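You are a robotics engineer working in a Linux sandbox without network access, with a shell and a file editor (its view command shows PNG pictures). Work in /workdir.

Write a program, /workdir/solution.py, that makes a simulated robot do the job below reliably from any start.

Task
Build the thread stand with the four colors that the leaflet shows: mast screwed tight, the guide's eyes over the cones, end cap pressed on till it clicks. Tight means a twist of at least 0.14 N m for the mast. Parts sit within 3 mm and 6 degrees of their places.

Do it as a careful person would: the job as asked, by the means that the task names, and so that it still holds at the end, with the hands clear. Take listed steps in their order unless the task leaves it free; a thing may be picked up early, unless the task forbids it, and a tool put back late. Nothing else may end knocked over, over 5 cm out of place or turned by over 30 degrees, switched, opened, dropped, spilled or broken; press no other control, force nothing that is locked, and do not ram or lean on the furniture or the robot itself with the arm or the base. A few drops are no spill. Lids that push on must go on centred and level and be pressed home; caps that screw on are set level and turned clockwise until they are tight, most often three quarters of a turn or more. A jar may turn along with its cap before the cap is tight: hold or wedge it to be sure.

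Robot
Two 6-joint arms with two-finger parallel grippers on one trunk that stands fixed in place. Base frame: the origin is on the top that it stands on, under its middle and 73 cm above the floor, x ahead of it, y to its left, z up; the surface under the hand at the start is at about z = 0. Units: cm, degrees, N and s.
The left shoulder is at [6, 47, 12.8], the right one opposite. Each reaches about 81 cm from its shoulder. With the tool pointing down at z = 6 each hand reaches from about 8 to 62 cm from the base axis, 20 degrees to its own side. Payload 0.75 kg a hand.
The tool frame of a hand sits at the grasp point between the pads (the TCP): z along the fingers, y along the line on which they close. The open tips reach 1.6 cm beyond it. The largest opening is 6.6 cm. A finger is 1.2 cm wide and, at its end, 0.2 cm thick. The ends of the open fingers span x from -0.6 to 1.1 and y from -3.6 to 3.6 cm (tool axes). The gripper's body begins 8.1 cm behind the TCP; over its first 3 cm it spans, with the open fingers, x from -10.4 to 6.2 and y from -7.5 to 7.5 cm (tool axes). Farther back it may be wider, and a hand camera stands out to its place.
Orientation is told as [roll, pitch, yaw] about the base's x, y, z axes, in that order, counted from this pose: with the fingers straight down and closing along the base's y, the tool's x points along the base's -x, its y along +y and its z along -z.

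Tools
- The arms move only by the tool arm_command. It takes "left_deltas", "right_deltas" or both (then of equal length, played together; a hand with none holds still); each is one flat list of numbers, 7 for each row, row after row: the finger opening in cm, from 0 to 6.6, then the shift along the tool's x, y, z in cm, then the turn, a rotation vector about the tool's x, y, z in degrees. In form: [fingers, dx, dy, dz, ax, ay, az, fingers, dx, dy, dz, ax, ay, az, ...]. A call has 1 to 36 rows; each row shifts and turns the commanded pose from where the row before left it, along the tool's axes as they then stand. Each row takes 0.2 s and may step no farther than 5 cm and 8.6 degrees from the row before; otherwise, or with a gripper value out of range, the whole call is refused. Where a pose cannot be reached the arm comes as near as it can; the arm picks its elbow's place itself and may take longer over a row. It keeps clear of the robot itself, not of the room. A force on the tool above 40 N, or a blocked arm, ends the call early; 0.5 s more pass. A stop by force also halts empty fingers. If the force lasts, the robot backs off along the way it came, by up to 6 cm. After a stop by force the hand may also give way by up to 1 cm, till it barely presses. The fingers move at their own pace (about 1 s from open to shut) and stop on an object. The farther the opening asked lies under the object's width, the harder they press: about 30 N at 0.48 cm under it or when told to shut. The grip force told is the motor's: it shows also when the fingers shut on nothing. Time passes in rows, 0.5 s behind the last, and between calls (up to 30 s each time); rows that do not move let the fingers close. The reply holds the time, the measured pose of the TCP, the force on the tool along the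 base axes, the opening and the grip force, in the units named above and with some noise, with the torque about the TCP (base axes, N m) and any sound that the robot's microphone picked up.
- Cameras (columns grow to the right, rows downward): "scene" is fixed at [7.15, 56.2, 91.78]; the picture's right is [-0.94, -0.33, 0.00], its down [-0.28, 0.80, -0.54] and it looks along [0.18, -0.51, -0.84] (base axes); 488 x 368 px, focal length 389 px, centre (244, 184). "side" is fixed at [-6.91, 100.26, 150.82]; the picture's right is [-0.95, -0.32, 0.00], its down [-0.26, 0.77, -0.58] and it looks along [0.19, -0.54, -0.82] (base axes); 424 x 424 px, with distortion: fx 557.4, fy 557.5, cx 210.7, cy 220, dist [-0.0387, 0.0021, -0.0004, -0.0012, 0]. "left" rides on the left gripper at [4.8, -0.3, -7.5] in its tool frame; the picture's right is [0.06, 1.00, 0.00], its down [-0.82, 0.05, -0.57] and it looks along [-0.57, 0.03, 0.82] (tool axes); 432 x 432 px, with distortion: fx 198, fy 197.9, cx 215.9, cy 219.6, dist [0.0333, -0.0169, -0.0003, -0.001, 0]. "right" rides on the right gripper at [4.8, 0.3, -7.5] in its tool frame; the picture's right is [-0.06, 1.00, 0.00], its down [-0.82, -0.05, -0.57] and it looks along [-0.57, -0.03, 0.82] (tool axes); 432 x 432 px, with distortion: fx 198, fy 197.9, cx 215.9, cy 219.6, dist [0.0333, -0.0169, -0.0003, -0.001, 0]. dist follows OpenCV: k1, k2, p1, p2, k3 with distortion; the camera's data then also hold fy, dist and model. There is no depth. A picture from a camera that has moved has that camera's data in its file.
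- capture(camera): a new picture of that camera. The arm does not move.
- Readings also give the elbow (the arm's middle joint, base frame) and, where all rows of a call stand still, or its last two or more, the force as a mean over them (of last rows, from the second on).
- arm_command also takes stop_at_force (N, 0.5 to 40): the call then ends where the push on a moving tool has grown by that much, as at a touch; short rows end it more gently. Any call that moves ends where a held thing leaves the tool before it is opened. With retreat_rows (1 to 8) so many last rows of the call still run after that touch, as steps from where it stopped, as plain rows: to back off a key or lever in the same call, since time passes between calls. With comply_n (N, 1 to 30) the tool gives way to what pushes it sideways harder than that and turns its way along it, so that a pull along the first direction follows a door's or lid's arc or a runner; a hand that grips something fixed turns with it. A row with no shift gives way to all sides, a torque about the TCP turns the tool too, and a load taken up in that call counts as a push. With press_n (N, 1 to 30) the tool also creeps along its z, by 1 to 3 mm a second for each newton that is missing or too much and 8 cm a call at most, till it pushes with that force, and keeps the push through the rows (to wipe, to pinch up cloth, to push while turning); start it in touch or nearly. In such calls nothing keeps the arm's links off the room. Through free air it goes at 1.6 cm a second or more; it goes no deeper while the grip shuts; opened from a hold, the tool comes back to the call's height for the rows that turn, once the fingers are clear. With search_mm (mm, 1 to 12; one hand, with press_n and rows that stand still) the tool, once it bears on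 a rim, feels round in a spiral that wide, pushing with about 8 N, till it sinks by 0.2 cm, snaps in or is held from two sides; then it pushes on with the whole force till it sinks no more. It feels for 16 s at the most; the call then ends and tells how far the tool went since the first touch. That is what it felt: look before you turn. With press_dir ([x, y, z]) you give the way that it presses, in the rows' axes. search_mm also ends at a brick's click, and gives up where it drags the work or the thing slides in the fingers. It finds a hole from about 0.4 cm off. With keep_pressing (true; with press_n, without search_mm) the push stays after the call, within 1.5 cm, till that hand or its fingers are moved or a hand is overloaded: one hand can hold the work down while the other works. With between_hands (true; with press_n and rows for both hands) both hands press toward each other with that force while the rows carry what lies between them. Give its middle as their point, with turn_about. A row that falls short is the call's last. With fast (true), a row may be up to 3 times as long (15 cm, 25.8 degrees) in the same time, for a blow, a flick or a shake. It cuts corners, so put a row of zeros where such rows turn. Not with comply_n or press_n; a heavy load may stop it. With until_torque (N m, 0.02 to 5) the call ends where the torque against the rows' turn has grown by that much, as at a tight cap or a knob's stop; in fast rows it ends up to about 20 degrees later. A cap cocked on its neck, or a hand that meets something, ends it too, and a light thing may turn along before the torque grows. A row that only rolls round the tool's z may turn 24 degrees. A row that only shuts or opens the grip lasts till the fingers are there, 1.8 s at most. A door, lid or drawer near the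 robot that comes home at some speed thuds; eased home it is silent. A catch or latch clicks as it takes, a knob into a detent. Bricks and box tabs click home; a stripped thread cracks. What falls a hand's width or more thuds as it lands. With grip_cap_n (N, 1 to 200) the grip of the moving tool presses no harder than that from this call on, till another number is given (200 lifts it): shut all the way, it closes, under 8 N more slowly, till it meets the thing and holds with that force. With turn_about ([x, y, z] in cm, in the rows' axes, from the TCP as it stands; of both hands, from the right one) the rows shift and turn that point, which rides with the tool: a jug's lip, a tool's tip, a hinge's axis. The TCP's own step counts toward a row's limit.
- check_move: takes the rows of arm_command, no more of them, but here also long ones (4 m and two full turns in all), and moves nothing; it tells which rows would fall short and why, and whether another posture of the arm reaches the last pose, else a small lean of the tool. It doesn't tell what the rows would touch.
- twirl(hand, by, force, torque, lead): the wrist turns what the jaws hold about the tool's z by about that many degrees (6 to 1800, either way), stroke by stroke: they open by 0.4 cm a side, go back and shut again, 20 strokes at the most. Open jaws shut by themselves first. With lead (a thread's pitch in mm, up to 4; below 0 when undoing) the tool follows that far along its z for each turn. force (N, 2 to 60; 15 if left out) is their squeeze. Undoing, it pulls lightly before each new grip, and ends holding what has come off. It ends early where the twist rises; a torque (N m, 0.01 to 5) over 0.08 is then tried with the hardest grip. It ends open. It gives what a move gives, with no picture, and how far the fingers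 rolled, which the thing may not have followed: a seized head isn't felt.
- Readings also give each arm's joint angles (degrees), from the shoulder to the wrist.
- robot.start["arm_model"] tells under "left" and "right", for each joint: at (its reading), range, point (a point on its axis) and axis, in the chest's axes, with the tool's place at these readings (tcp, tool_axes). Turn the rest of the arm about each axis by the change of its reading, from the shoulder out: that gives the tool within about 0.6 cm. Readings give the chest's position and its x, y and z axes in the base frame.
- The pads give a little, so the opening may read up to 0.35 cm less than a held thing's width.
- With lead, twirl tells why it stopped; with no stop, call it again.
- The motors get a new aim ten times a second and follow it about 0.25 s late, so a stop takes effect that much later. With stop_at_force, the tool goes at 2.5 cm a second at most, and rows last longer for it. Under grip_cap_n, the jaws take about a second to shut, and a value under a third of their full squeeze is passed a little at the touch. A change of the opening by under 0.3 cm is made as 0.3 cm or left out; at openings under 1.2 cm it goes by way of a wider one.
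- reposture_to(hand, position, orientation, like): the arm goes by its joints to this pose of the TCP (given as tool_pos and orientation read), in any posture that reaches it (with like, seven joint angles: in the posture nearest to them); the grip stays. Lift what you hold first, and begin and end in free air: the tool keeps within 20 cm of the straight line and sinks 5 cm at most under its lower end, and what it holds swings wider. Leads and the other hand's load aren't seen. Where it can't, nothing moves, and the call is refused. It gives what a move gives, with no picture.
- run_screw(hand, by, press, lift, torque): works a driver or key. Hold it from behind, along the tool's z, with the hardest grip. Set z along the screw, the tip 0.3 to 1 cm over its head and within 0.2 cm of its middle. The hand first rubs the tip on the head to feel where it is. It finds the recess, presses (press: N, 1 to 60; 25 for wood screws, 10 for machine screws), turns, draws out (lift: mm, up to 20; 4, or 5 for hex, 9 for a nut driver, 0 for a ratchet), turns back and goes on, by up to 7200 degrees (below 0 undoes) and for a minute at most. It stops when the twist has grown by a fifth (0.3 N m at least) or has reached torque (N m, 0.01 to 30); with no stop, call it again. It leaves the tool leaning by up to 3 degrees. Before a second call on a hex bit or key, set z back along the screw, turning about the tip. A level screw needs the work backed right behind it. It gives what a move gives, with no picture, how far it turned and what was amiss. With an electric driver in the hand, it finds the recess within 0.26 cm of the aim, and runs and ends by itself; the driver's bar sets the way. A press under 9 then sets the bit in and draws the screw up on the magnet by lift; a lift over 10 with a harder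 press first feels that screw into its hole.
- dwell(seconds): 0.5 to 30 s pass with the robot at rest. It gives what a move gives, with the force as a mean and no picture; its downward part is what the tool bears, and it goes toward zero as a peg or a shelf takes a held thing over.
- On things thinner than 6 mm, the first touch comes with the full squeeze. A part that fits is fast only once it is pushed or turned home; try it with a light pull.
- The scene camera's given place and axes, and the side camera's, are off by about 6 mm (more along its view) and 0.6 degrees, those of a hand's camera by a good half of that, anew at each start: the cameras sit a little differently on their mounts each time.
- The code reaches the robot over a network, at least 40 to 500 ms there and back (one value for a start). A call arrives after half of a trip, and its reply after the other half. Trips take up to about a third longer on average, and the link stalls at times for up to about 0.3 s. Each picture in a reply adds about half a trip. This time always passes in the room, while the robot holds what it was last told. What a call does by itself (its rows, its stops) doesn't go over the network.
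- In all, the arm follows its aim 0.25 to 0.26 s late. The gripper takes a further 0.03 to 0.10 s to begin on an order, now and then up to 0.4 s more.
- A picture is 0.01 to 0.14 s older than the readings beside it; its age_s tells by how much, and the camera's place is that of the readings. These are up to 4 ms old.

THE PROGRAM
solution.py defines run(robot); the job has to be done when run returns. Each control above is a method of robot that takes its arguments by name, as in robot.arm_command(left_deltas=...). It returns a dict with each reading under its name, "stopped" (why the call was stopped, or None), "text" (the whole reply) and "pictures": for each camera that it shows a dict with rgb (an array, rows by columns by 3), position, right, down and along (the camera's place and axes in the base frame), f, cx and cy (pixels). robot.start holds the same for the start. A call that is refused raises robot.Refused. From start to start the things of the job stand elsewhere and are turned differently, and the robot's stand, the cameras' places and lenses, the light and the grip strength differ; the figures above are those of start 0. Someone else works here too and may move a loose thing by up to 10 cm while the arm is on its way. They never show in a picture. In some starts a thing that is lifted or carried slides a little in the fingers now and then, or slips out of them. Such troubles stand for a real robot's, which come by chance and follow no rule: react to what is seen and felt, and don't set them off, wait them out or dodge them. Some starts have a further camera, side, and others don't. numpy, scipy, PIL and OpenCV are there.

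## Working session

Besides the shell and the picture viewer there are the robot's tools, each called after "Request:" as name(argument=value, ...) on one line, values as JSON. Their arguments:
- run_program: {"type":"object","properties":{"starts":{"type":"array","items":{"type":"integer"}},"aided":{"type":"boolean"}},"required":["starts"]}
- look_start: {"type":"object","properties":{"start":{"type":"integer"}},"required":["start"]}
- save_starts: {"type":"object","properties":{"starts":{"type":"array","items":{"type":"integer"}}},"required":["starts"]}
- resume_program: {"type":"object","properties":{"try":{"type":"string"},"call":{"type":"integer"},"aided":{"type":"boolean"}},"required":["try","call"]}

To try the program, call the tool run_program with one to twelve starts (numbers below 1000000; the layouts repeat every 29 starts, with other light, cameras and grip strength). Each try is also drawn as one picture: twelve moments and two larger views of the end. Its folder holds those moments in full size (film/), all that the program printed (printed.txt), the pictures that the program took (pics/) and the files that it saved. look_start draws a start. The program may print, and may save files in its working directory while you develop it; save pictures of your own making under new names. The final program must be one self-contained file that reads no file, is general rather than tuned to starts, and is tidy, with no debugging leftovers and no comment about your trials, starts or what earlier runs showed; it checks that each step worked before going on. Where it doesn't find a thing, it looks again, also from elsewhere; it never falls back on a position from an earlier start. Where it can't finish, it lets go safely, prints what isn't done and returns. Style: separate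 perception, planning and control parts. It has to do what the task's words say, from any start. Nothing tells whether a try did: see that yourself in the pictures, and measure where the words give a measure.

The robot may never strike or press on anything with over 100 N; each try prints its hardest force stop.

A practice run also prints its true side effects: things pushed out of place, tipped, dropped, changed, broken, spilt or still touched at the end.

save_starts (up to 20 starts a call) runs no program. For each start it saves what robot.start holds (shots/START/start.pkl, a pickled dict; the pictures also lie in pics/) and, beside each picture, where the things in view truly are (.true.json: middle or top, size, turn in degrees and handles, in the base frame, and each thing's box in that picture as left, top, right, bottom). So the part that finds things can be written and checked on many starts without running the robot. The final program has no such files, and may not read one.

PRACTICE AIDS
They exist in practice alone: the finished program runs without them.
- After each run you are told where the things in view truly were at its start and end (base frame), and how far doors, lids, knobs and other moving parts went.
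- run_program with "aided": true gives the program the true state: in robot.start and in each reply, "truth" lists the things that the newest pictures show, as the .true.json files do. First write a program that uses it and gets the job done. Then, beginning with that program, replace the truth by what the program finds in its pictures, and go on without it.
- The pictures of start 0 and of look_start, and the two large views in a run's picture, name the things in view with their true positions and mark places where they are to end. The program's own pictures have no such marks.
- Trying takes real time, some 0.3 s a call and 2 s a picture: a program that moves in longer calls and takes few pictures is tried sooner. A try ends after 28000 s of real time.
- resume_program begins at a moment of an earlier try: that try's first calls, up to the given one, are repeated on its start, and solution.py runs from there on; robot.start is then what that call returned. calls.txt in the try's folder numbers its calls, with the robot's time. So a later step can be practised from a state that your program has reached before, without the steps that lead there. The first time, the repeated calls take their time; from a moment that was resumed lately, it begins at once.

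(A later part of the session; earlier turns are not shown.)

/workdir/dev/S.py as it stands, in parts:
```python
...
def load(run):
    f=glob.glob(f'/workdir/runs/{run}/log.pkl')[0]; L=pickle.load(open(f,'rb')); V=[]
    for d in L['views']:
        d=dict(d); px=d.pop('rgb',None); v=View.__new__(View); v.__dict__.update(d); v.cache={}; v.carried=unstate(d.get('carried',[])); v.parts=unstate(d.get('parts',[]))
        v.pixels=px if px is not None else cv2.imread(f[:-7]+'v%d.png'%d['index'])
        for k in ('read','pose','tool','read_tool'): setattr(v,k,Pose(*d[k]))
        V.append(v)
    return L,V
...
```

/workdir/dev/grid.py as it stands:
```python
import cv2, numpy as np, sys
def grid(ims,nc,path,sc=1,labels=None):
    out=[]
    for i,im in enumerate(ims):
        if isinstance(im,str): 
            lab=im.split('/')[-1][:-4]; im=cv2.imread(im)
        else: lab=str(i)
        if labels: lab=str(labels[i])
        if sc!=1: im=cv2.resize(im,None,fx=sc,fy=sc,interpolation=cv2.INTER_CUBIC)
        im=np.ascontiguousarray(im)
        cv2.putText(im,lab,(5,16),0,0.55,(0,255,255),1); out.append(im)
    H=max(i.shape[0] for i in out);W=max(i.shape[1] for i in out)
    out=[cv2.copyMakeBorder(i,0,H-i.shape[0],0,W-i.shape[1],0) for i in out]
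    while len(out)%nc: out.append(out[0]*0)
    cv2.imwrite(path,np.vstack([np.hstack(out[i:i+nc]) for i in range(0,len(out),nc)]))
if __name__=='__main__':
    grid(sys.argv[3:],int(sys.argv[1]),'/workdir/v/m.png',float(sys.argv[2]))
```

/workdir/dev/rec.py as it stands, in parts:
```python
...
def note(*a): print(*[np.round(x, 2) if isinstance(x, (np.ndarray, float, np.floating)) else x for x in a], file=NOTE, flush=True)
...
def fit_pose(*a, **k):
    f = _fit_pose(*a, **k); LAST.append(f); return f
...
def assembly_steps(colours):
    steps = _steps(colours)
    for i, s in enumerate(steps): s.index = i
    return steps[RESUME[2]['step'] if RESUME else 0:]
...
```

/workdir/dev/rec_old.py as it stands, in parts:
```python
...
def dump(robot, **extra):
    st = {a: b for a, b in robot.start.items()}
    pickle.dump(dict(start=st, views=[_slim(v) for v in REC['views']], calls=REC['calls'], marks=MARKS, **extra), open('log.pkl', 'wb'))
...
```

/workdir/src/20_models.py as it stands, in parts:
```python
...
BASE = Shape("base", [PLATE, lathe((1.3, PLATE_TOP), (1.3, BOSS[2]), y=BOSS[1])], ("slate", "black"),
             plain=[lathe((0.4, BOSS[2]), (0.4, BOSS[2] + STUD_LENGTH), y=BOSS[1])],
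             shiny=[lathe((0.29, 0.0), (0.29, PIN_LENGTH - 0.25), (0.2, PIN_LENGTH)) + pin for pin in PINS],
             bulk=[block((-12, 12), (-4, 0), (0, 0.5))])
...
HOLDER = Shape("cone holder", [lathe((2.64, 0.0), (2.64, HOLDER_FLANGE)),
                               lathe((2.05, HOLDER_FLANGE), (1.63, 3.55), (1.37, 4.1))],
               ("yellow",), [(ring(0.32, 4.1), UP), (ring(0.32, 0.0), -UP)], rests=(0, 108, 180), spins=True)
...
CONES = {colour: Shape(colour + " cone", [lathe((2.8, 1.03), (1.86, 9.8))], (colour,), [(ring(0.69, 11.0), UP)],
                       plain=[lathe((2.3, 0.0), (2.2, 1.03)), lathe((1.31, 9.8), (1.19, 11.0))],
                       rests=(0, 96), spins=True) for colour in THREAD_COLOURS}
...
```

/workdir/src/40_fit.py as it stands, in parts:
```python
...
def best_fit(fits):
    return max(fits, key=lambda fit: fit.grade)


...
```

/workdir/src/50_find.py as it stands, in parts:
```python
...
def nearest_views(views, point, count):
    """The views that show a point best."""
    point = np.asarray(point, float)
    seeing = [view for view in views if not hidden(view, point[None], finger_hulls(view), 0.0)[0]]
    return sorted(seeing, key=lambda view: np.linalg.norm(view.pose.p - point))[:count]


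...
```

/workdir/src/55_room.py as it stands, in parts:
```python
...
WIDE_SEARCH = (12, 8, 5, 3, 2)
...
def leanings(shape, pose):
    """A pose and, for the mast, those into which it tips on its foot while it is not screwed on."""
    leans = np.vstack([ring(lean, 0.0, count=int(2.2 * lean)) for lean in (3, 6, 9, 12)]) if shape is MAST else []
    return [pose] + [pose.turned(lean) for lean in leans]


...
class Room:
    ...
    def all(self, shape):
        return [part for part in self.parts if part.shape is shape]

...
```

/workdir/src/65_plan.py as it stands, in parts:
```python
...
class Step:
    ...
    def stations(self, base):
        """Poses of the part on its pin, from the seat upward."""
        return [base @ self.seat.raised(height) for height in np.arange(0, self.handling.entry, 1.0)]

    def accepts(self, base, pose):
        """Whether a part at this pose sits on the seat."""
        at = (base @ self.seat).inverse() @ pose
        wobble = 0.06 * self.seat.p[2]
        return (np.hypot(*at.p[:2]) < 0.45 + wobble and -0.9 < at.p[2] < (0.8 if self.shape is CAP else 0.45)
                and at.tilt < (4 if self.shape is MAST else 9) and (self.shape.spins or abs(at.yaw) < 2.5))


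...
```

View /workdir/v/m.png

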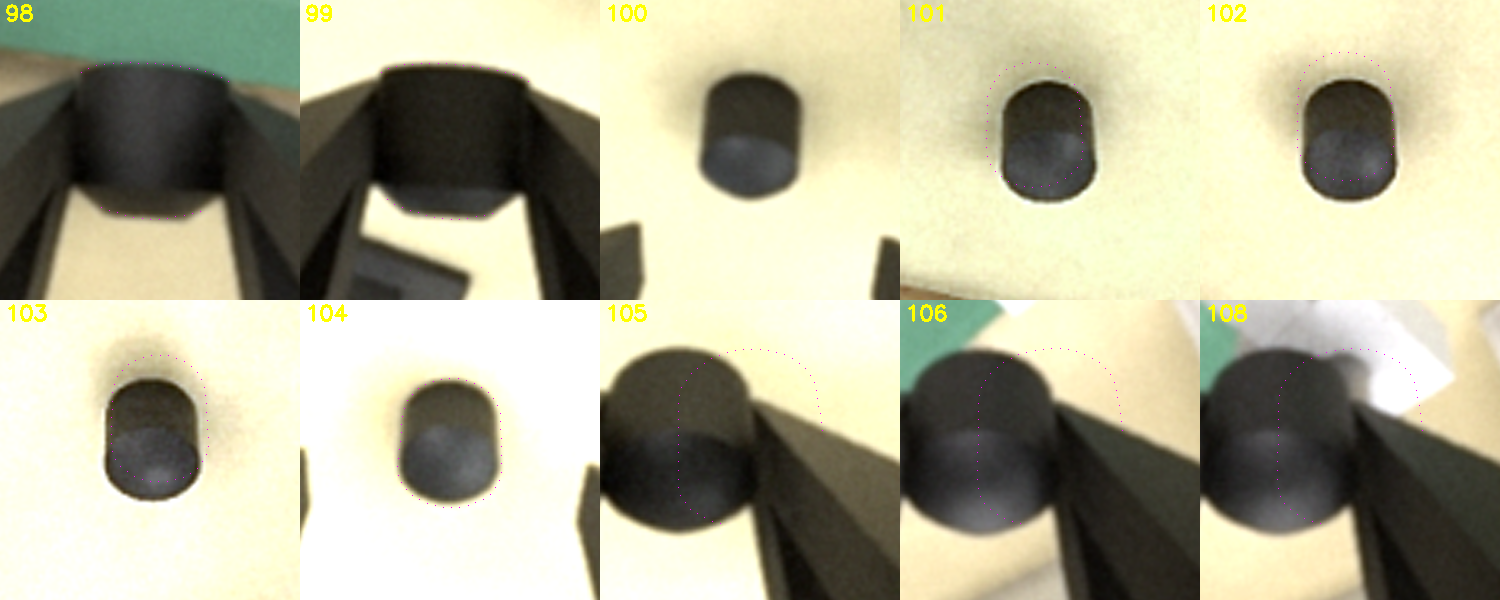

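```bash
cd /workdir; awk '/^PUTDOWN left p\[ 13.81/{p=1} /^INSERT/{if(p)exit} p' runs/038_start103/note.txt | cut -c1-150; sed -n '/^class Calibration/,$p' src/30_camera.py
```

```text
PUTDOWN left p[ 13.81 -13.99   2.03] t144.0/-92 y91.6
  #451 722.0s  l n36 [44.02, 17.11, 30.48] [-22.4, -0.4, 5.8] F[-7.0, 5.4, -3.8] T[0.06, 0.17, -0.1] g2.05/33 
  #452 729.8s  l n36 [13.36, -14.28, 6.28] [-0.8, -35.2, -90.0] F[0.2, -2.0, 2.0] T[0.21, 0.07, -0.04] g2.05/33 
  #453 730.7s  l n1 [13.45, -14.17, 5.84] [-0.7, -35.3, -89.6] F[0.1, -0.9, 2.2] T[0.26, -0.05, -0.05] g2.05/33 
 travelled left [ 0.1  -0.12  0.16]
 load v99 slid [-0.    0.14 -0.  ] turned [ 0.17  0.21 -0.06] 0.91/31   g2.05
  #455 732.4s  l n4 [13.16, -14.03, 2.35] [-0.2, -35.3, -90.2] F[0.5, -0.5, 2.3] T[0.24, -0.01, -0.07] g2.05/33 
  #456 733.8s  l n4 [13.27, -14.11, 1.55] [-0.3, -35.6, -90.6] F[-0.8, 1.4, 6.2] T[0.25, 0.01, -0.04] g2.05/33 
  #457 734.8s  l n2 [13.3, -14.18, 1.6] [-0.3, -35.7, -90.6] F[-0.9, 6.0, -1.5] T[-0.18, -0.03, 0.09] g2.05/33 
  #458 736.9s  l n2 [13.3, -14.18, 1.6] [-0.3, -35.7, -90.7] F[1.4, -1.8, 0.2] T[0.16, 0.05, -0.02] g3.56/0 
  #459 738.8s  l n6 [13.5, -10.59, 6.34] [-0.1, -35.9, -91.2] F[1.9, -8.8, -3.4] T[-0.21, 0.0, 0.08] g3.56/0 
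 refit end cap v100 1 p[ 13.69 -14.61  -0.42] t0.6/99 y-97.0 moved [-0.19 -0.48 -0.42] 0.67/32 0.98/45 
  #461 744.4s  l n22 [24.8, 36.46, 33.59] [1.4, -1.6, -18.5] F[3.5, -1.9, 3.3] T[-0.15, -0.17, -0.04] g3.56/0 
 travelled left [-0.49  0.24  0.55]
  #462 747.9s  r n13 [11.55, -16.15, 7.8] [-2.8, -22.9, 29.7] F[-1.6, 0.1, 2.5] T[-0.19, -0.01, -0.11] g6.55/0 
 travelled right [-0.21 -0.02 -0.33]
  #464 750.8s  r n10 [13.14, -17.21, 8.34] [-1.1, -24.0, 79.6] F[0.2, 5.4, 0.2] T[-0.23, -0.02, 0.06] g6.55/0 
 travelled right [-0.03  0.1   0.32]
  #466 753.7s  r n10 [14.99, -16.7, 8.05] [0.5, -25.2, 129.8] F[-2.7, -3.7, 0.2] T[0.09, -0.22, -0.02] g6.55/0 
 travelled right [ 0.   -0.07 -0.32]
INSPECTED p[ 13.72 -14.21  -0.06] t2.1/-109 y-96.6
PICK end cap left lean 20 p[ 13.72 -14.21  -0.06] t2.1/-109 y-96.6 q [84. 48. 57. -3. 57.  5.]
  #468 759.5s  r n20 [24.45, -36.16, 33.25] [0.8, 0.6, 23.8] F[-0.4, 1.6, -3.5] T[0.15, -0.16, 0.03] g6.55/0 
 travelled right [-0.18 -0.14  0.23]
  #469 765.3s  l n22 [12.81, -11.86, 6.03] [2.1, -16.6, -80.1] F[1.1, -13.5, -0.4] T[0.2, 0.01, 0.02] g4.18/0 
 travelled left [-0.19  0.34 -1.35]
 refit end cap v104 1 p[ 13.76 -14.54  -0.5 ] t1.4/-88 y-96.6 moved [ 0.04 -0.33 -0.44] 0.49/23 0.76/34 
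  #471 767.2s  l n5 [13.31, -14.31, 1.93] [2.1, -18.5, -80.3] F[-0.9, 9.9, 1.5] T[0.21, -0.07, -0.01] g4.18/0 
  #472 768.1s  l n1 [13.33, -14.37, 1.44] [2.4, -18.7, -80.9] F[0.8, -1.1, 10.2] T[0.34, 0.33, -0.11] g4.14/0 
  #473 769.0s  l n1 [13.33, -14.38, 1.45] [2.5, -18.9, -81.2] F[-0.9, 1.9, 11.5] T[0.24, 0.43, -0.12] g4.18/0 
  #474 769.9s  l n1 [13.31, -14.39, 1.48] [3.0, -19.0, -81.5] F[-1.0, 7.0, 12.0] T[0.08, 0.43, -0.19] g4.18/0 
  #475 770.7s  l n1 [13.31, -14.4, 1.49] [3.2, -19.0, -81.5] F[-1.4, 13.3, 11.6] T[-0.13, 0.38, -0.09] g4.18/0 
 settled 4 [-0.13 -0.09  0.26]
  #476 772.1s  l n2 [12.28, -14.55, 1.47] [3.1, -19.1, -82.1] F[-2.7, 4.3, 11.0] T[0.24, 0.14, -0.02] g2.05/33 
  #477 774.0s  l n6 [12.59, -14.35, 4.13] [3.3, -18.0, -81.8] F[0.2, -2.7, -4.3] T[-0.22, -0.09, 0.0] g2.05/33 
 load v105 slid [0. 0. 0.] turned [0. 0. 0.] 0.14/4 WIDE LOST g2.05
class Calibration:
    """Estimates each arm's joint offsets, sag and camera mount, and the board's place, from the
    board's rim and grid in the hand cameras' pictures."""
    ARM_MEAN = np.r_[np.zeros(12), 0.05, -0.35, -0.4, np.zeros(3)]
    ARM_SPREAD = np.r_[1.0, 0.8, 0.8, 2.5, 2.0, 3.5, [0.35] * 3, 0.35, 0.35, 0.5, 0.06, 0.15, 0.25, [0.08] * 3]
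    PICTURE_SPREAD = np.r_[[0.05] * 3, [0.03] * 3]
    SIZE = len(ARM_MEAN)

    def __init__(self, chains):
        self.chains = chains
        self.slot = {hand: slice(i * self.SIZE, (i + 1) * self.SIZE) for i, hand in enumerate(chains)}
        self.x = np.r_[self.ARM_MEAN, self.ARM_MEAN, np.zeros(3)]
        self.mean = self.x.copy()
        self.info = np.diag(np.r_[self.ARM_SPREAD, self.ARM_SPREAD, 10.0, 10.0, 10.0] ** -2.0)

    @property
    def board(self):
        return flat_pose(self.x[-3], self.x[-2], BOARD_TOP, self.x[-1])

    def _terms(self, hand, q):
        """The joints' true angles less their readings at this posture, and what they depend on."""
        tool, axes, points = self.chains[hand].forward(q)
        masses = [((points[1] + points[2]) / 2, 0.08), ((points[2] + points[4]) / 2, 0.07), (tool([-1, 0, -11]), 0.08)]
        load = np.zeros((6, 3))
        for k, j in enumerate((1, 2, 4)):
            load[j, k] = sum(m * cross(at - points[j], -UP) @ axes[j] for at, m in masses[k:])
        x = self.x[self.slot[hand]]
        return x[:6] + load @ x[12:15], tool, axes, points, load

    def offsets(self, hand, q):
        return self._terms(hand, q)[0]

    def shift(self, hand):
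        return self.x[self.slot[hand]][15:18]

    def _predict(self, view):
        """Sets the view's place from the model; returns how its place on the board varies with x."""
        offsets, tool, axes, points, load = self._terms(view.hand, view.q)
        error = Chain.screws(axes, points, offsets)[0].shifted(self.shift(view.hand))
        x = self.x[self.slot[view.hand]]
        view.pose = error @ view.read.turned(tool.R @ x[6:9]).shifted(tool.R @ x[9:12])
        view.tool = error @ view.read_tool
        joints = Chain.jacobian(axes, points, view.read.p)
        basis = np.zeros((6, len(self.x)))
        basis[:, self.slot[view.hand]] = np.hstack([joints, np.kron(np.eye(2), tool.R), joints @ load, np.eye(6)[:, 3:]])
        basis[3, -3] = basis[4, -2] = -1.0
        basis[:, -1:] = -Chain.jacobian(UP[None], self.board.p[None], view.pose.p)
        return basis

    def _lines(self, view, uv, axis, value):
        """Misfit in pixels of points that should lie on lines of the board, and its derivatives."""
        board = self.board
        rays = view.rays(uv)
        arm = rays * ((BOARD_TOP - view.pose.p[2]) / np.minimum(rays[:, 2:], -1e-3))
        normal = board.R.T[axis]
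        slope = normal - UP * (np.sum(normal * rays, 1) / np.minimum(rays[:, 2], -1e-3))[:, None]
        pixel = np.linalg.norm((slope @ view.pose.R)[:, :2], axis=1) * (arm @ view.pose.axis) / view.focal[0]
        misfit = np.sum((view.pose.p + arm - board.p) * normal, 1) - value
        return misfit / pixel, np.hstack([np.radians(cross(arm, slope)), slope]) / pixel[:, None]

    def _evidence(self, view, scale, grid_reach):
        """Normal equations for the view's place from the rim and the grid. Things on the board make
        false rims inside it only, so while the fit is rough, what lies outside counts for more."""
        if "rim" not in view.cache:
            view.cache["rim"] = board_rim_points(view)
        uv, normal = view.cache["rim"]
        at = self.board.local(view.on_level(uv, BOARD_TOP))
        out = self.board.local(view.on_level(uv + normal, BOARD_TOP)) - at
        axis = (np.abs(out[:, 1]) > np.abs(out[:, 0])).astype(int)
        i = np.arange(len(uv))
        value = np.sign(out[i, axis]) * (BOARD_HALF[axis] - 0.04)
        keep = (np.abs(at[i, axis] - value) < 7) & (np.linalg.norm(self.board(at) - view.pose.p, axis=1) < 60)
        sets = [(uv[keep], axis[keep], value[keep], 0.9, 3.0 if scale > 2 else 1.0)]
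        if grid_reach:
            view.cache["grid"] = board_grid_points(view, self.board, grid_reach)
        if "grid" in view.cache:
            sets.append(view.cache["grid"] + (0.3, 1.0))
        H, g, misfits = np.zeros((6, 6)), np.zeros(6), []
        for uv, axis, value, noise, outside in sets:
            misfit, slope = self._lines(view, uv, axis, value)
            reach = scale * np.where(misfit * value > 0, outside, 1.0)
            weight = 1 / (1 + (misfit / reach) ** 2) ** 2 / max(noise, scale) ** 2
            H += slope.T @ (slope * weight[:, None])
            g += slope.T @ (misfit * weight)
            misfits.append(np.abs(misfit))
        view.misfit = np.concatenate(misfits)
        return H, g

    def _step(self, views, scale, grid_reach=0):
        """One Gauss-Newton step; returns the information that the views and the prior hold."""
        info, pull = self.info.copy(), self.info @ (self.x - self.mean)
        for view in views:
            basis = self._predict(view)
            H, g = self._evidence(view, scale, grid_reach)
            soften = np.linalg.inv(np.eye(6) + H * self.PICTURE_SPREAD ** 2)
            info += basis.T @ soften @ H @ basis
            pull += basis.T @ soften @ g
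        self.x = self.x - np.linalg.solve(info, pull)
        return info

    def _polish(self, view):
        self._predict(view)
        H, g = self._evidence(view, 0.6, 0)
        step = -np.linalg.solve(H + np.diag(self.PICTURE_SPREAD ** -2.0), g)
        nudge = view.pose.turned(step[:3]).shifted(step[3:]) @ view.pose.inverse()
        view.pose, view.tool = nudge @ view.pose, nudge @ view.tool

    def seed_board(self, views):
        """Places the board roughly, from the green that the views show."""
        points = []
        for view in views:
            self._predict(view)
            v, u = np.nonzero(grow(view.green(), -3)[::4, ::4])
            found = view.on_level(np.stack([u, v], 1) * 4.0, BOARD_TOP)
            points.append(found[np.linalg.norm(found - view.pose.p, axis=1) < 55, :2])
        cells = np.unique(np.round(np.vstack(points)), axis=0)
        if len(cells) < 300:
            raise Trouble("the work board is not in sight")
        along = np.linalg.svd(cells - cells.mean(0), full_matrices=False)[2][0]
        frame = flat_pose(0, 0, 0, heading(along * np.sign(along[1])) - 90)
        low, high = np.percentile(cells @ frame.R[:2, :2], [1, 99], axis=0)
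        self.x[-3:] = self.mean[-3:] = np.r_[frame.R[:2, :2] @ (low + high) / 2, frame.yaw]

    def solve(self, views):
        """Calibrates from scratch on a set of views; returns the share of their points that fit."""
        self.__init__(self.chains)
        self.seed_board(views)
        for view in views:
            view.cache.pop("grid", None)
        for scale, reach in ((40, 0), (20, 0), (10, 0), (5, 0), (3, 0), (1.5, 0), (2, 4), (1, 0), (0.7, 2), (0.6, 0)):
            info = self._step(views, scale, reach)
        self.info, self.mean = info, self.x.copy()
        for view in views:
            self._polish(view)
        return min(np.mean(np.concatenate([view.misfit for view in views if view.hand == hand]) < 1.2)
                   for hand in self.chains)

    def add(self, view):
        """Places one more view and learns from it. A board that has slid is found again."""
        self._predict(view)
        self._evidence(view, 1.0, 0)
        if len(view.misfit) > 25 and np.percentile(view.misfit, 30) > 1.5:
            spread = np.linalg.inv(self.info)
            spread[-3:, -3:] += np.eye(3) * 4.0
            self.info = np.linalg.inv(spread)
            for scale in (12, 6, 3):
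                self._step([view], scale)
        for scale, reach in ((1.5, 3), (0.8, 0), (0.6, 0)):
            info = self._step([view], scale, reach)
        self.info, self.mean = info, self.x.copy()
        self._polish(view)
```

```bash
cd /workdir; echo "LOST loads:"; for f in runs/03[0-8]_start*/note.txt; do awk -v f=$f '/^STEP/{s=$2} /^PICK/{n=0} /^ load/{n++; if(/LOST/) printf "%s:%s:%d ",substr(f,6,length(f)-14),s,n}' $f; done; echo; cd dev; cat > t98.py <<'E'
# on-pin fits, real and phantom, on recorded surveys
from S import *
import multiprocessing as mp,os,re
def work(run):
    L,V=load(run); out=[]; step=None; S_=[]; last=17
    txt=open(f'/workdir/runs/{run}/note.txt').read().split('\n')
    for l in txt:
        if l.startswith('STEP'): step=int(l.split()[1])
        m=re.search(r' v(\d+) ',l)
        if l.startswith('SURVEY') and step is not None: S_.append(step)
    # surveys = runs of >=16 consecutive views alternating hands
    i=18; groups=[]
    while i+16<=len(V):
        if all(V[i+k].hand==('left','right')[k%2] for k in range(16)): groups.append(V[i:i+16]); i+=16
        else: i+=1
    steps=assembly_steps(['blue','white','black','beige'])
    for views in groups[:2]:
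        parts=views[-1].parts; bases=[p for p in parts if p.shape is BASE]
        if not bases: continue
        b=bases[0].pose; done=[any(p.seat and p.shape is s.shape and s.accepts(b,p.pose) for p in parts) for s in steps]
        for k,s in enumerate(steps):
            if not done[k] and not (k<4 or k<8 and done[k-4] or k==8 or k>8 and done[k-1]): continue
            if k<4 and done[k+4]: continue
            for shape in ([s.shape] if done[k] or not 4<=k<8 else [CONES[c] for c in ('black','white','beige')]):
                others=[p for p in parts if not(p.shape is shape and (shape is not HOLDER or s.accepts(b,p.pose)))]
                poses=s.stations(b); vs=nearest_views(views,poses[0](shape.pieces[0].mean(0)),7)
                f=best_fit(fit_pose(vs,shape,p,(3,3,2,.15,.15,.4),others,WIDE_SEARCH[1:]) for st in poses for p in (leanings(shape,st)[::6]))
                out.append((shape.name,done[k],f.share,f.count,f.support,run))
        for v in views: v.cache={}
    return out
if __name__=='__main__':
    runs=[os.path.basename(d[:-8]) for d in sorted(glob.glob('/workdir/runs/03[3-8]_start*/log.pkl'))]
    with mp.Pool(2) as P: R=sum(P.map(work,runs,1),[])
    pickle.dump(R,open('/workdir/v/onpin.pkl','wb'))
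    for n in sorted({r[0] for r in R}):
        for d in (True,False):
            x=sorted([r for r in R if r[0]==n and r[1]==d],key=lambda r:r[2]*(1 if d else -1))
            print(n,'REAL' if d else 'none',len(x),' '.join('%.2f/%d/%.0f'%r[2:5] for r in x[:5]))
E
timeout 570 python3 t98.py
```

```text
LOST loads:
030_start14:6:1 030_start4:9:2 030_start4:9:3 030_start4:9:4 030_start4:9:5 030_start4:9:6 030_start4:9:7 030_start4:9:8 030_start4:9:9 030_start4:9:10 030_start4:9:11 030_start4:9:12 033_start21:10:3 034_start15:5:1 034_start15:10:11 034_start15:10:16 034_start15:10:26 034_start23:9:6 034_start6:10:2 038_start101:6:1 038_start102:5:1 038_start103:10:1 038_start103:10:2 038_start103:10:3 038_start103:10:4 
```

```bash
cd /workdir/dev; python3 - <<'E'
t=open('t98.py').read()
t=t.replace("parts=views[-1].parts;","parts=next((V[j].parts for j in range(views[0].index-1,17,-1) if V[j].parts),[]);")
open('t98.py','w').write(t)
E
timeout 580 python3 t98.py
```

```text
beige cone REAL 16 0.64/196/49 0.80/235/122 0.84/270/119 0.85/290/146 0.85/242/111
beige cone none 39 0.23/62/-35 0.22/69/-50 0.20/106/-96 0.08/14/-55 0.07/17/-71
black cone REAL 16 0.15/21/-33 0.82/51/19 0.85/133/54 0.94/186/86 0.96/184/82
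black cone none 39 0.99/200/97 0.88/274/125 0.83/406/174 0.61/108/24 0.56/81/9
blue cone REAL 21 0.02/7/-97 0.68/240/69 0.84/309/121 0.86/325/134 0.89/359/184
blue cone none 0 
cone holder REAL 39 0.06/28/-147 0.13/33/-60 0.14/35/-60 0.71/117/44 0.85/271/132
cone holder none 25 0.98/289/164 0.97/247/139 0.97/262/142 0.96/293/167 0.94/322/169
end cap REAL 1 0.57/31/8
end cap none 3 0.35/17/-3 0.33/3/-1 0.24/18/-12
mast REAL 9 0.00/0/-0 0.68/26/12 0.73/91/38 0.79/89/38 0.80/114/51
mast none 25 0.78/245/108 0.72/289/103 0.65/303/76 0.36/54/-8 0.35/24/-5
thread guide REAL 4 0.85/328/121 0.87/283/123 0.88/271/121 0.96/64/36
thread guide none 5 0.45/19/0 0.42/19/-0 0.16/53/-70 0.12/22/-44 0.00/0/-0
white cone REAL 19 0.01/4/-98 0.68/152/59 0.77/256/96 0.90/150/64 0.91/173/84
white cone none 39 0.98/308/159 0.23/125/-77 0.20/54/-45 0.09/17/-53 0.07/33/-136
```

```bash
cd /workdir && ls && wc -l src/*.py && cat src/55_room.py
```

```text
dev
pics
runs
shots
solution.py
src
src_old
src_old_023
src_old_029
src_old_030
src_old_033
src_old_034
src_old_035
src_old_038
start0
v
    14 src/00_head.py
   165 src/10_geometry.py
   158 src/20_models.py
   370 src/30_camera.py
   180 src/40_fit.py
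   187 src/50_find.py
   170 src/55_room.py
   147 src/60_space.py
   306 src/65_plan.py
   168 src/70_control.py
   194 src/80_worker.py
   278 src/85_job.py
    18 src/90_run.py
  2355 total
# ======================================================================================
# Perception: keeping track of the room
# ======================================================================================
INVENTORY = {LEAFLET: 1, BASE: 1, PEG_BLOCK: 1, MAST: 1,
             **{CONES[colour]: 1 for colour in ("red", "beige", "blue", "black", "white")},
             HOLDER: 4, GUIDE: 1, CAP: 1}
WIDE_SEARCH = (12, 8, 5, 3, 2)


def contrast(view, shape, pose):
    """How much more of a shape's materials shows just inside its outline than just outside."""
    points, normals = contour(view, [pose(piece) for piece in shape.pieces], finger_hulls(view), spacing=8)
    across = view.project(points)[:, None] + normals[:, None] * np.array([[-12], [-6], [6], [12]])
    return np.sum(sample(view.share(*shape.materials), across) @ [1, 1, -1, -1]) / (len(points) + 5)


def likely_slips(view, shape, prior, pads):
    """The poses into which a held part has most likely slid or pivoted."""
    (along, closing), sinks = view.tool.R.T[:2], np.arange(-1.0, 4.6, 0.5)
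    if shape is MAST:
        return ([prior.shifted(-prior.axis * sink) for sink in sinks]
                + [prior.turned(closing * pivot, pads) for pivot in range(-30, 31, 2)])
    poses = [prior.shifted(along * side - prior.axis * sink).turned(closing * pivot, pads)
             for pivot in range(-100, 101, 10) for sink in sinks for side in (-1, -0.5, 0, 0.5, 1)]
    return sorted(poses, key=lambda pose: -contrast(view, shape, pose))[:20]


def leanings(shape, pose):
    """A pose and, for the mast, those into which it tips on its foot while it is not screwed on."""
    leans = np.vstack([ring(lean, 0.0, count=int(2.2 * lean)) for lean in (3, 6, 9, 12)]) if shape is MAST else []
    return [pose] + [pose.turned(lean) for lean in leans]


def better_fit(near, far):
    """A fit found near the last pose, unless one of those found farther off is plainly better."""
    best = max(far, key=lambda fit: fit.support)
    return best if best.holds(0.68, 20) and best.support > near.support + 3 + 0.1 * near.count else near


def backdrop(view, mast, base):
    """The place on the base, in its own frame, before which a view shows the socket of a held mast."""
    eye, rim = base.local(view.pose.p), base.local(mast(UP * SOCKET_HEIGHT))
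    return eye + (rim - eye) * (BOSS[2] - eye[2]) / (rim[2] - eye[2])


def fit_load(view, load, others):
    """Finds a held part in the hand's picture; it may have slid or pivoted between the pads.
    Before the boss, whose edge is much like its own, the mast's socket can't be made out."""
    def fitted(prior, **options):
        spread = (3, 3, 0.01 if load.shape is MAST else 3, 0.25, 0.25, 0.4)
        return fit_pose([view], load.shape, prior, spread, others, pivot=prior.local(pads), **options)

    prior, pads = view.tool @ load.pose, view.tool([0, 0, 1.1])
    bases = [part.pose for part in others if part.shape is BASE]
    if load.shape is MAST and any(flat_distance(backdrop(view, prior, base), BOSS) < 2.4 for base in bases):
        view.carried = [Part(MAST, prior)]
        return False
    starts = [prior] + [prior.turned(turn, pads) for turn in ring(1.0, 0.0, count=4) if load.shape is MAST]
    fit = best_fit(fitted(prior, start=start) for start in starts)
    if fit.share < 0.75 or load.shape is MAST:  # its dark collar may seem to fit where it has slid away
        fit = better_fit(fit, [fitted(slip, reaches=WIDE_SEARCH) for slip in likely_slips(view, load.shape, prior, pads)])
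    if fit.holds(0.45, 20):
        load.pose = view.tool.inverse() @ fit.pose
    view.carried = [Part(load.shape, view.tool @ load.pose)]
    return fit.holds(0.45, 20)


class Room:
    """The board and the parts that lie about or are fitted to the base."""

    def __init__(self, calibration):
        self.calibration, self.parts = calibration, []
        self.feet = [chain.shoulder for chain in calibration.chains.values()]

    @property
    def board(self):
        return self.calibration.board

    def all(self, shape):
        return [part for part in self.parts if part.shape is shape]

    def one(self, shape):
        for part in self.all(shape):
            return part
        raise Trouble(f"the {shape.name} is not in sight")

    def others(self, part):
        return [other for other in self.parts if other is not part]

    def place(self, part, pose):
        part.pose = pose
        base = self.one(BASE)
        if part.seat:
            part.seat = base.pose.inverse() @ pose
        for other in self.parts:
            if other.seat:
                other.pose = base.pose @ other.seat

    def refit(self, part, views):
        """Follows a part in new views, first taking it that it rests as it did; tells whether it is there."""
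        others = self.others(part)
        level = lies_level(part.shape, part.pose, self.board)
        tilt, height = (0.05, 0.03) if level else {BASE: (0.1, 0.05), GUIDE: (5.0, 0.2)}.get(part.shape, (1.0, 0.2))
        yaw = 0.05 if part.shape.spins and part.pose.tilt < 3 else 5
        prior = flat_pose(*part.pose.p, part.pose.yaw) if level and part.pose.tilt < 3 else part.pose
        fit = fit_pose(views, part.shape, prior, (tilt, tilt, yaw, 1, 1, height), others)
        if not fit.holds(0.8, 15):
            fit = better_fit(fit, [fit_pose(views, part.shape, prior, (tilt, tilt, 2 * yaw, 1.5, 1.5, height), others, WIDE_SEARCH)])
        enough, tilt = (0.55, 3) if part.shape in (BASE, MAST) else (0.8, 6)
        if not (part.screwed or fit.holds(enough, 15)):
            fit = better_fit(fit, [fit_pose(views, part.shape, start, (tilt, tilt, 2 * yaw, 1.5, 1.5, 0.5), others, WIDE_SEARCH)
                                   for start in leanings(part.shape, part.pose)])
        there = fit.holds(0.65, 45) if part.screwed else fit.holds(0.8, 15) or fit.holds()
        if there:
            self.place(part, fit.pose)
        return there

    def check(self, view):
        """Raises Trouble if a loose part that should show in a view is gone."""
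        for part in self.parts:
            if part.seat or part.doubted or part.shape in (LEAFLET, MAST) or np.linalg.norm(part.middle - view.pose.p) > 32:
                continue
            points = part.pose(part.shape.skin)
            seen = ~hidden(view, points, blockers(view, self.others(part), part.middle))
            if seen.mean() > 0.6 and sample(view.share(*part.shape.materials), view.project(points[seen])).mean() < 0.12:
                part.doubted = True
                raise Trouble(f"a {part.shape.name} is no longer where it was")

    def _confirm(self, part, views):
        near = [view for view in nearest_views(views, part.middle, 7) if np.linalg.norm(view.pose.p - part.middle) < 50]
        return part.seat or part.shape is LEAFLET or len(near) < 2 or self.refit(part, near)

    def _find_on_pin(self, views, shape, poses):
        """Adds a part that sits on a pin, in about one of these poses."""
        if any(flat_distance(part.pose.p, poses[0].p) < 2.5 for part in self.all(shape)):
            return
        views, spread = nearest_views(views, poses[0](shape.pieces[0].mean(0)), 7), (3, 3, 2, 0.15, 0.15, 0.4)
        fit = best_fit(fit_pose(views, shape, pose, spread, self.parts, WIDE_SEARCH[1:])
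                       for station in poses for pose in leanings(shape, station))
        if fit.holds(0.6):
            self.parts.append(Part(shape, fit.pose))

    def _find_base(self, chart):
        fitted = [part for part in self.parts if part.seat]
        self.parts = [part for part in self.parts if not part.seat]
        self.parts += [Part(BASE, fit.pose) for fit in find_parts(chart, self, BASE, 1)] + fitted
        if fitted:
            self.place(self.one(BASE), self.one(BASE).pose)

    def take_stock(self, views, held=(), step=None):
        """Keeps the parts that the views bear out and searches them for the rest. The part of the
        step that is under way may be on its pin."""
        def missing(shape):
            return INVENTORY[shape] - len(self.all(shape)) - held.count(shape)

        self.parts = [part for part in self.parts if self._confirm(part, views)]
        middle = self.board.p[1]
        chart = MaterialMap(views, (8, middle - 62), (72, middle + 62))
        for shape in INVENTORY:
            if step and shape is step.shape and missing(shape):
                self._find_on_pin(views, shape, step.stations(self.one(BASE).pose))
            if not missing(shape):
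                continue
            if shape is BASE:
                self._find_base(chart)
            elif shape is MAST:
                for block in self.all(PEG_BLOCK):
                    self._find_on_pin(views, MAST, [block.pose.raised(PEG_BLOCK_TOP)])
            else:
                self.parts += [Part(shape, fit.pose) for fit in find_parts(chart, self, shape, missing(shape))]
```

```bash
cd /workdir && cat src/80_worker.py
```

```text
# ======================================================================================
# Control: looking, picking and placing
# ======================================================================================
# Tool poses (x, y, z, yaw, lean) of the left hand, mirrored for the right one, that overlook the table.
INNER_SURVEY = [(27, 17, 30, -35, 0), (31, 19, 30, -80, -12), (30, 24, 30, 100, 0)]
OUTER_SURVEY = [(26, 20, 30, 10, 15), (35, 30, 30, -20, -7), (36, 38, 31, 80, -5), (30, 47, 31, 30, -10),
                (38, 50, 30, -70, 12)]
PARKING = [(25, 36, 33, -20, 0), (24, 28, 35, -35, 0), (30, 44, 35, -10, 0), (32, 32, 38, -25, 0)]
EMPTY = 0.4  # fingers shut farther than this hold nothing


def mirrored(arm, spot, shift=(0, 0, 0)):
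    x, y, z, yaw, lean = spot
    side = 1 if arm.hand == "left" else -1
    return tool_pose(np.array([x, side * y, z]) + shift, side * yaw, lean)


class Worker:
    """Single moves of the hands among the parts."""

    def __init__(self, robot):
        self.hands = Hands(robot)
        self.arms, self.room = self.hands.arms, Room(self.hands.calibration)

    def space(self, arm):
        return Space(self.room, arm, max(arm.grip, arm.opening), arm.load, extra=[self.hands.other(arm).cloud()])

    def travel(self, arm, pose):
        space, goal = self.space(arm), arm.solve(pose)
        if goal is not None and space.gap(goal, low=True) > 0.3:
            for clearance, speed in ((3.5, 3.6), (1.5, 2.2)):
                path = space.route(arm.q, goal, clearance)
                if path is not None:
                    self.hands.follow({arm: path}, speed)
                    return
        raise Trouble(f"there is no free way for the {arm.hand} hand")

    def slide(self, arm, *poses, speed=2.0, free=True):
        """Moves along straight lines."""
        path = [arm.line(start, goal) for start, goal in zip((arm.pose,) + poses, poses)]
        self.hands.follow({arm: np.vstack(path)}, speed, free)

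    def settle(self, arm, pose, tolerance):
        """Brings the fingers to where a pose has them, within a tolerance sideways."""
        for _ in range(4):
            miss = pose.p - arm.pose.p
            if np.hypot(*miss[:2]) < tolerance and abs(miss[2]) < 0.2:
                return
            self.hands.nudge(arm, miss, (0, 0, 0))

    def park(self, arm):
        spots, space = [mirrored(arm, spot) for spot in PARKING], self.space(arm)
        if min(np.linalg.norm(arm.pose.p - spot.p) for spot in spots) > 2:
            self.travel(arm, max(spots, key=lambda spot: min(space.gap(arm.solve(spot)), 4.0)))

    def back_off(self, arm):
        space = self.space(arm)
        pose = space.backed(arm.pose) or space.backed(arm.pose, BACK_OFF / 2)
        if pose:
            self.slide(arm, pose, speed=1.6, free=False)
            arm.resume()

    def look(self, arm):
        view = self.hands.look(arm)
        if arm.load:
            if arm.opening < EMPTY:
                raise Trouble(f"the {arm.load.shape.name} has slipped out of the fingers")
            if fit_load(view, arm.load, self.room.parts):
                arm.width = arm.opening
            arm.load.doubted = abs(arm.opening - arm.width) > 0.15
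        self.room.check(view)
        return view

    def sweep(self, arms, spots, shift, take):
        """Pictures from survey poses, which lie above everything on the table."""
        views = []
        for spot in spots:
            self.hands.follow({arm: joint_path([arm.q, arm.solve(mirrored(arm, spot, shift))]) for arm in arms}, 4.2)
            views += [take(arm) for arm in arms]
        return views

    def first_survey(self):
        """Looks over the table, calibrates the arms on the board and finds the parts."""
        hands, calibration = self.hands, self.hands.calibration
        views = [hands.picture(arm) for arm in self.arms]
        hands.follow({arm: joint_path([arm.q, arm.q - [0, 10, 0, 0, 0, 0]]) for arm in self.arms})
        for shift in ((0, 0, 0), (2, 0, 2), (-2, 0, 1)):
            views += self.sweep(self.arms, INNER_SURVEY, np.array(shift), hands.picture)
            calibration.seed_board(views)
            views += self.sweep(self.arms, OUTER_SURVEY, shift + self.board_shift(), hands.picture)
            if calibration.solve(views) > 0.9:
                self.room.take_stock(views)
                return views
        raise Trouble("the arms can't be calibrated on the board")

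    def board_shift(self):
        return np.array([0.0, np.clip(self.room.board.p[1], -10, 10), 0.0])

    def survey(self, turn, step=None):
        """Looks over the table again with the empty hands, from other places for each turn."""
        arms = [arm for arm in self.arms if not arm.load]
        shift = np.array([(0, 0, 2), (3, 0, 2), (-2, 0, 3)][turn % 3])
        for arm in sorted(self.arms, key=lambda arm: abs(arm.pose.p[1])):
            self.park(arm)
        for arm in arms:
            arm.grip = FULL_OPENING
            self.travel(arm, mirrored(arm, INNER_SURVEY[0], shift))
        views = self.sweep(arms, INNER_SURVEY, shift, self.hands.look)
        views += self.sweep(arms, OUTER_SURVEY, shift + self.board_shift(), self.hands.look)
        self.room.take_stock(views, [arm.load.shape for arm in self.arms if arm.load], step)
        return views

    def inspect(self, part):
        """Tells from close by, and from several sides, how a small part lies."""
        arm = min(self.arms, key=lambda arm: flat_distance(arm.chain.shoulder, part.middle))
        self.park(self.hands.other(arm))
        arm.grip, views = FULL_OPENING, []
        for pose in side_views(self.space(arm), part.middle):
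            self.travel(arm, pose)
            views.append(self.look(arm))
        floor = np.r_[part.middle[:2], ground_height(self.room.board, part.middle)]
        self.room.parts.remove(part)
        fit = fit_resting(views, part.shape, [part.pose] + [pose.shifted(floor) for pose in rest_poses(part.shape)], self.room)
        if not fit.holds():
            raise Trouble(f"the {part.shape.name} is not where it was")
        part.pose = fit.pose
        self.room.parts.append(part)

    def pick(self, part, arm, hold, tool, lift):
        """Picks a part up, unless a last look shows that it has to be planned anew."""
        self.park(self.hands.other(arm))
        arm.grip, before = hold.wide, part.pose
        self.travel(arm, self.space(arm).backed(tool))
        if not self.room.refit(part, [self.look(arm)]):
            raise Trouble(f"the {part.shape.name} is not where it was")
        planned, tool = tool, part.pose @ before.inverse() @ tool
        if np.linalg.norm(tool.p - planned.p) > 1.0:
            return
        self.slide(arm, tool @ Pose((0, 0, -0.5)))
        self.settle(arm, tool, 0.18)
        self.hands.set_grip(arm, 0)
        if abs(arm.opening - hold.width) > 0.7:
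            raise Trouble(f"the fingers did not close on the {part.shape.name} as they should")
        self.take_over(arm, part)
        righted = arm.pose.turned(rotvec(swing(part.pose.axis, lift)) * (part.shape is MAST), part.pose.p)
        self.slide(arm, righted, righted.shifted(lift), speed=1.2)
        self.look(arm)

    def take_over(self, arm, part):
        self.room.parts.remove(part)
        arm.load, arm.width = Part(part.shape, arm.pose.inverse() @ part.pose), arm.opening

    def release(self, arm, pose):
        """Lets go of the load, which should come to rest at a pose, and sees where it is."""
        part = Part(arm.load.shape, pose)
        self.hands.relax(arm)
        arm.load = None
        self.room.parts.append(part)
        self.hands.set_grip(arm, arm.opening + 1.5)
        arm.resume()
        self.back_off(arm)
        view = self.hands.look(arm)
        if not self.room.refit(part, [view]):
            self.room.parts.remove(part)
            raise Trouble(f"the {part.shape.name} is not where it was put")
        return view

    def put_down(self, arm, tool):
        self.travel(arm, tool.raised(LIFT))
        self.look(arm)
        ground = ground_height(self.room.board, tool.p)
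        tool = tool.raised(ground - (tool @ arm.load.pose)(arm.load.shape.corners)[:, 2].min())
        self.slide(arm, tool.raised(0.6))
        self.slide(arm, tool.raised(-0.35), speed=0.5, free=False)
        pose = arm.pose @ arm.load.pose
        self.release(arm, flat_pose(*pose.p[:2], ground, pose.yaw))

    def recover(self):
        """After trouble: forgets a load that is gone, opens empty hands and draws them clear."""
        self.hands.send({arm: arm.still() for arm in self.arms}, grip_cap_n=200)
        for arm in self.arms:
            if arm.opening < EMPTY:
                arm.load = None
            if not arm.load and arm.grip == 0:
                self.hands.relax(arm)
                self.hands.set_grip(arm, arm.opening + 2)
            if arm.load:
                fit_load(self.hands.look(arm), arm.load, self.room.parts)
            if arm.load and self.space(arm).gap(arm.q) < 1:
                poses = [arm.pose.raised(height) for height in np.arange(0, HANDLING[arm.load.shape].entry + 3, 0.5)]
                self.slide(arm, [pose for pose in poses if arm.solve(pose) is not None][-1], speed=1.2, free=False)
            elif not arm.load and self.space(arm).gap(arm.q) < 2.5:
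                self.back_off(arm)
            arm.resume()
```

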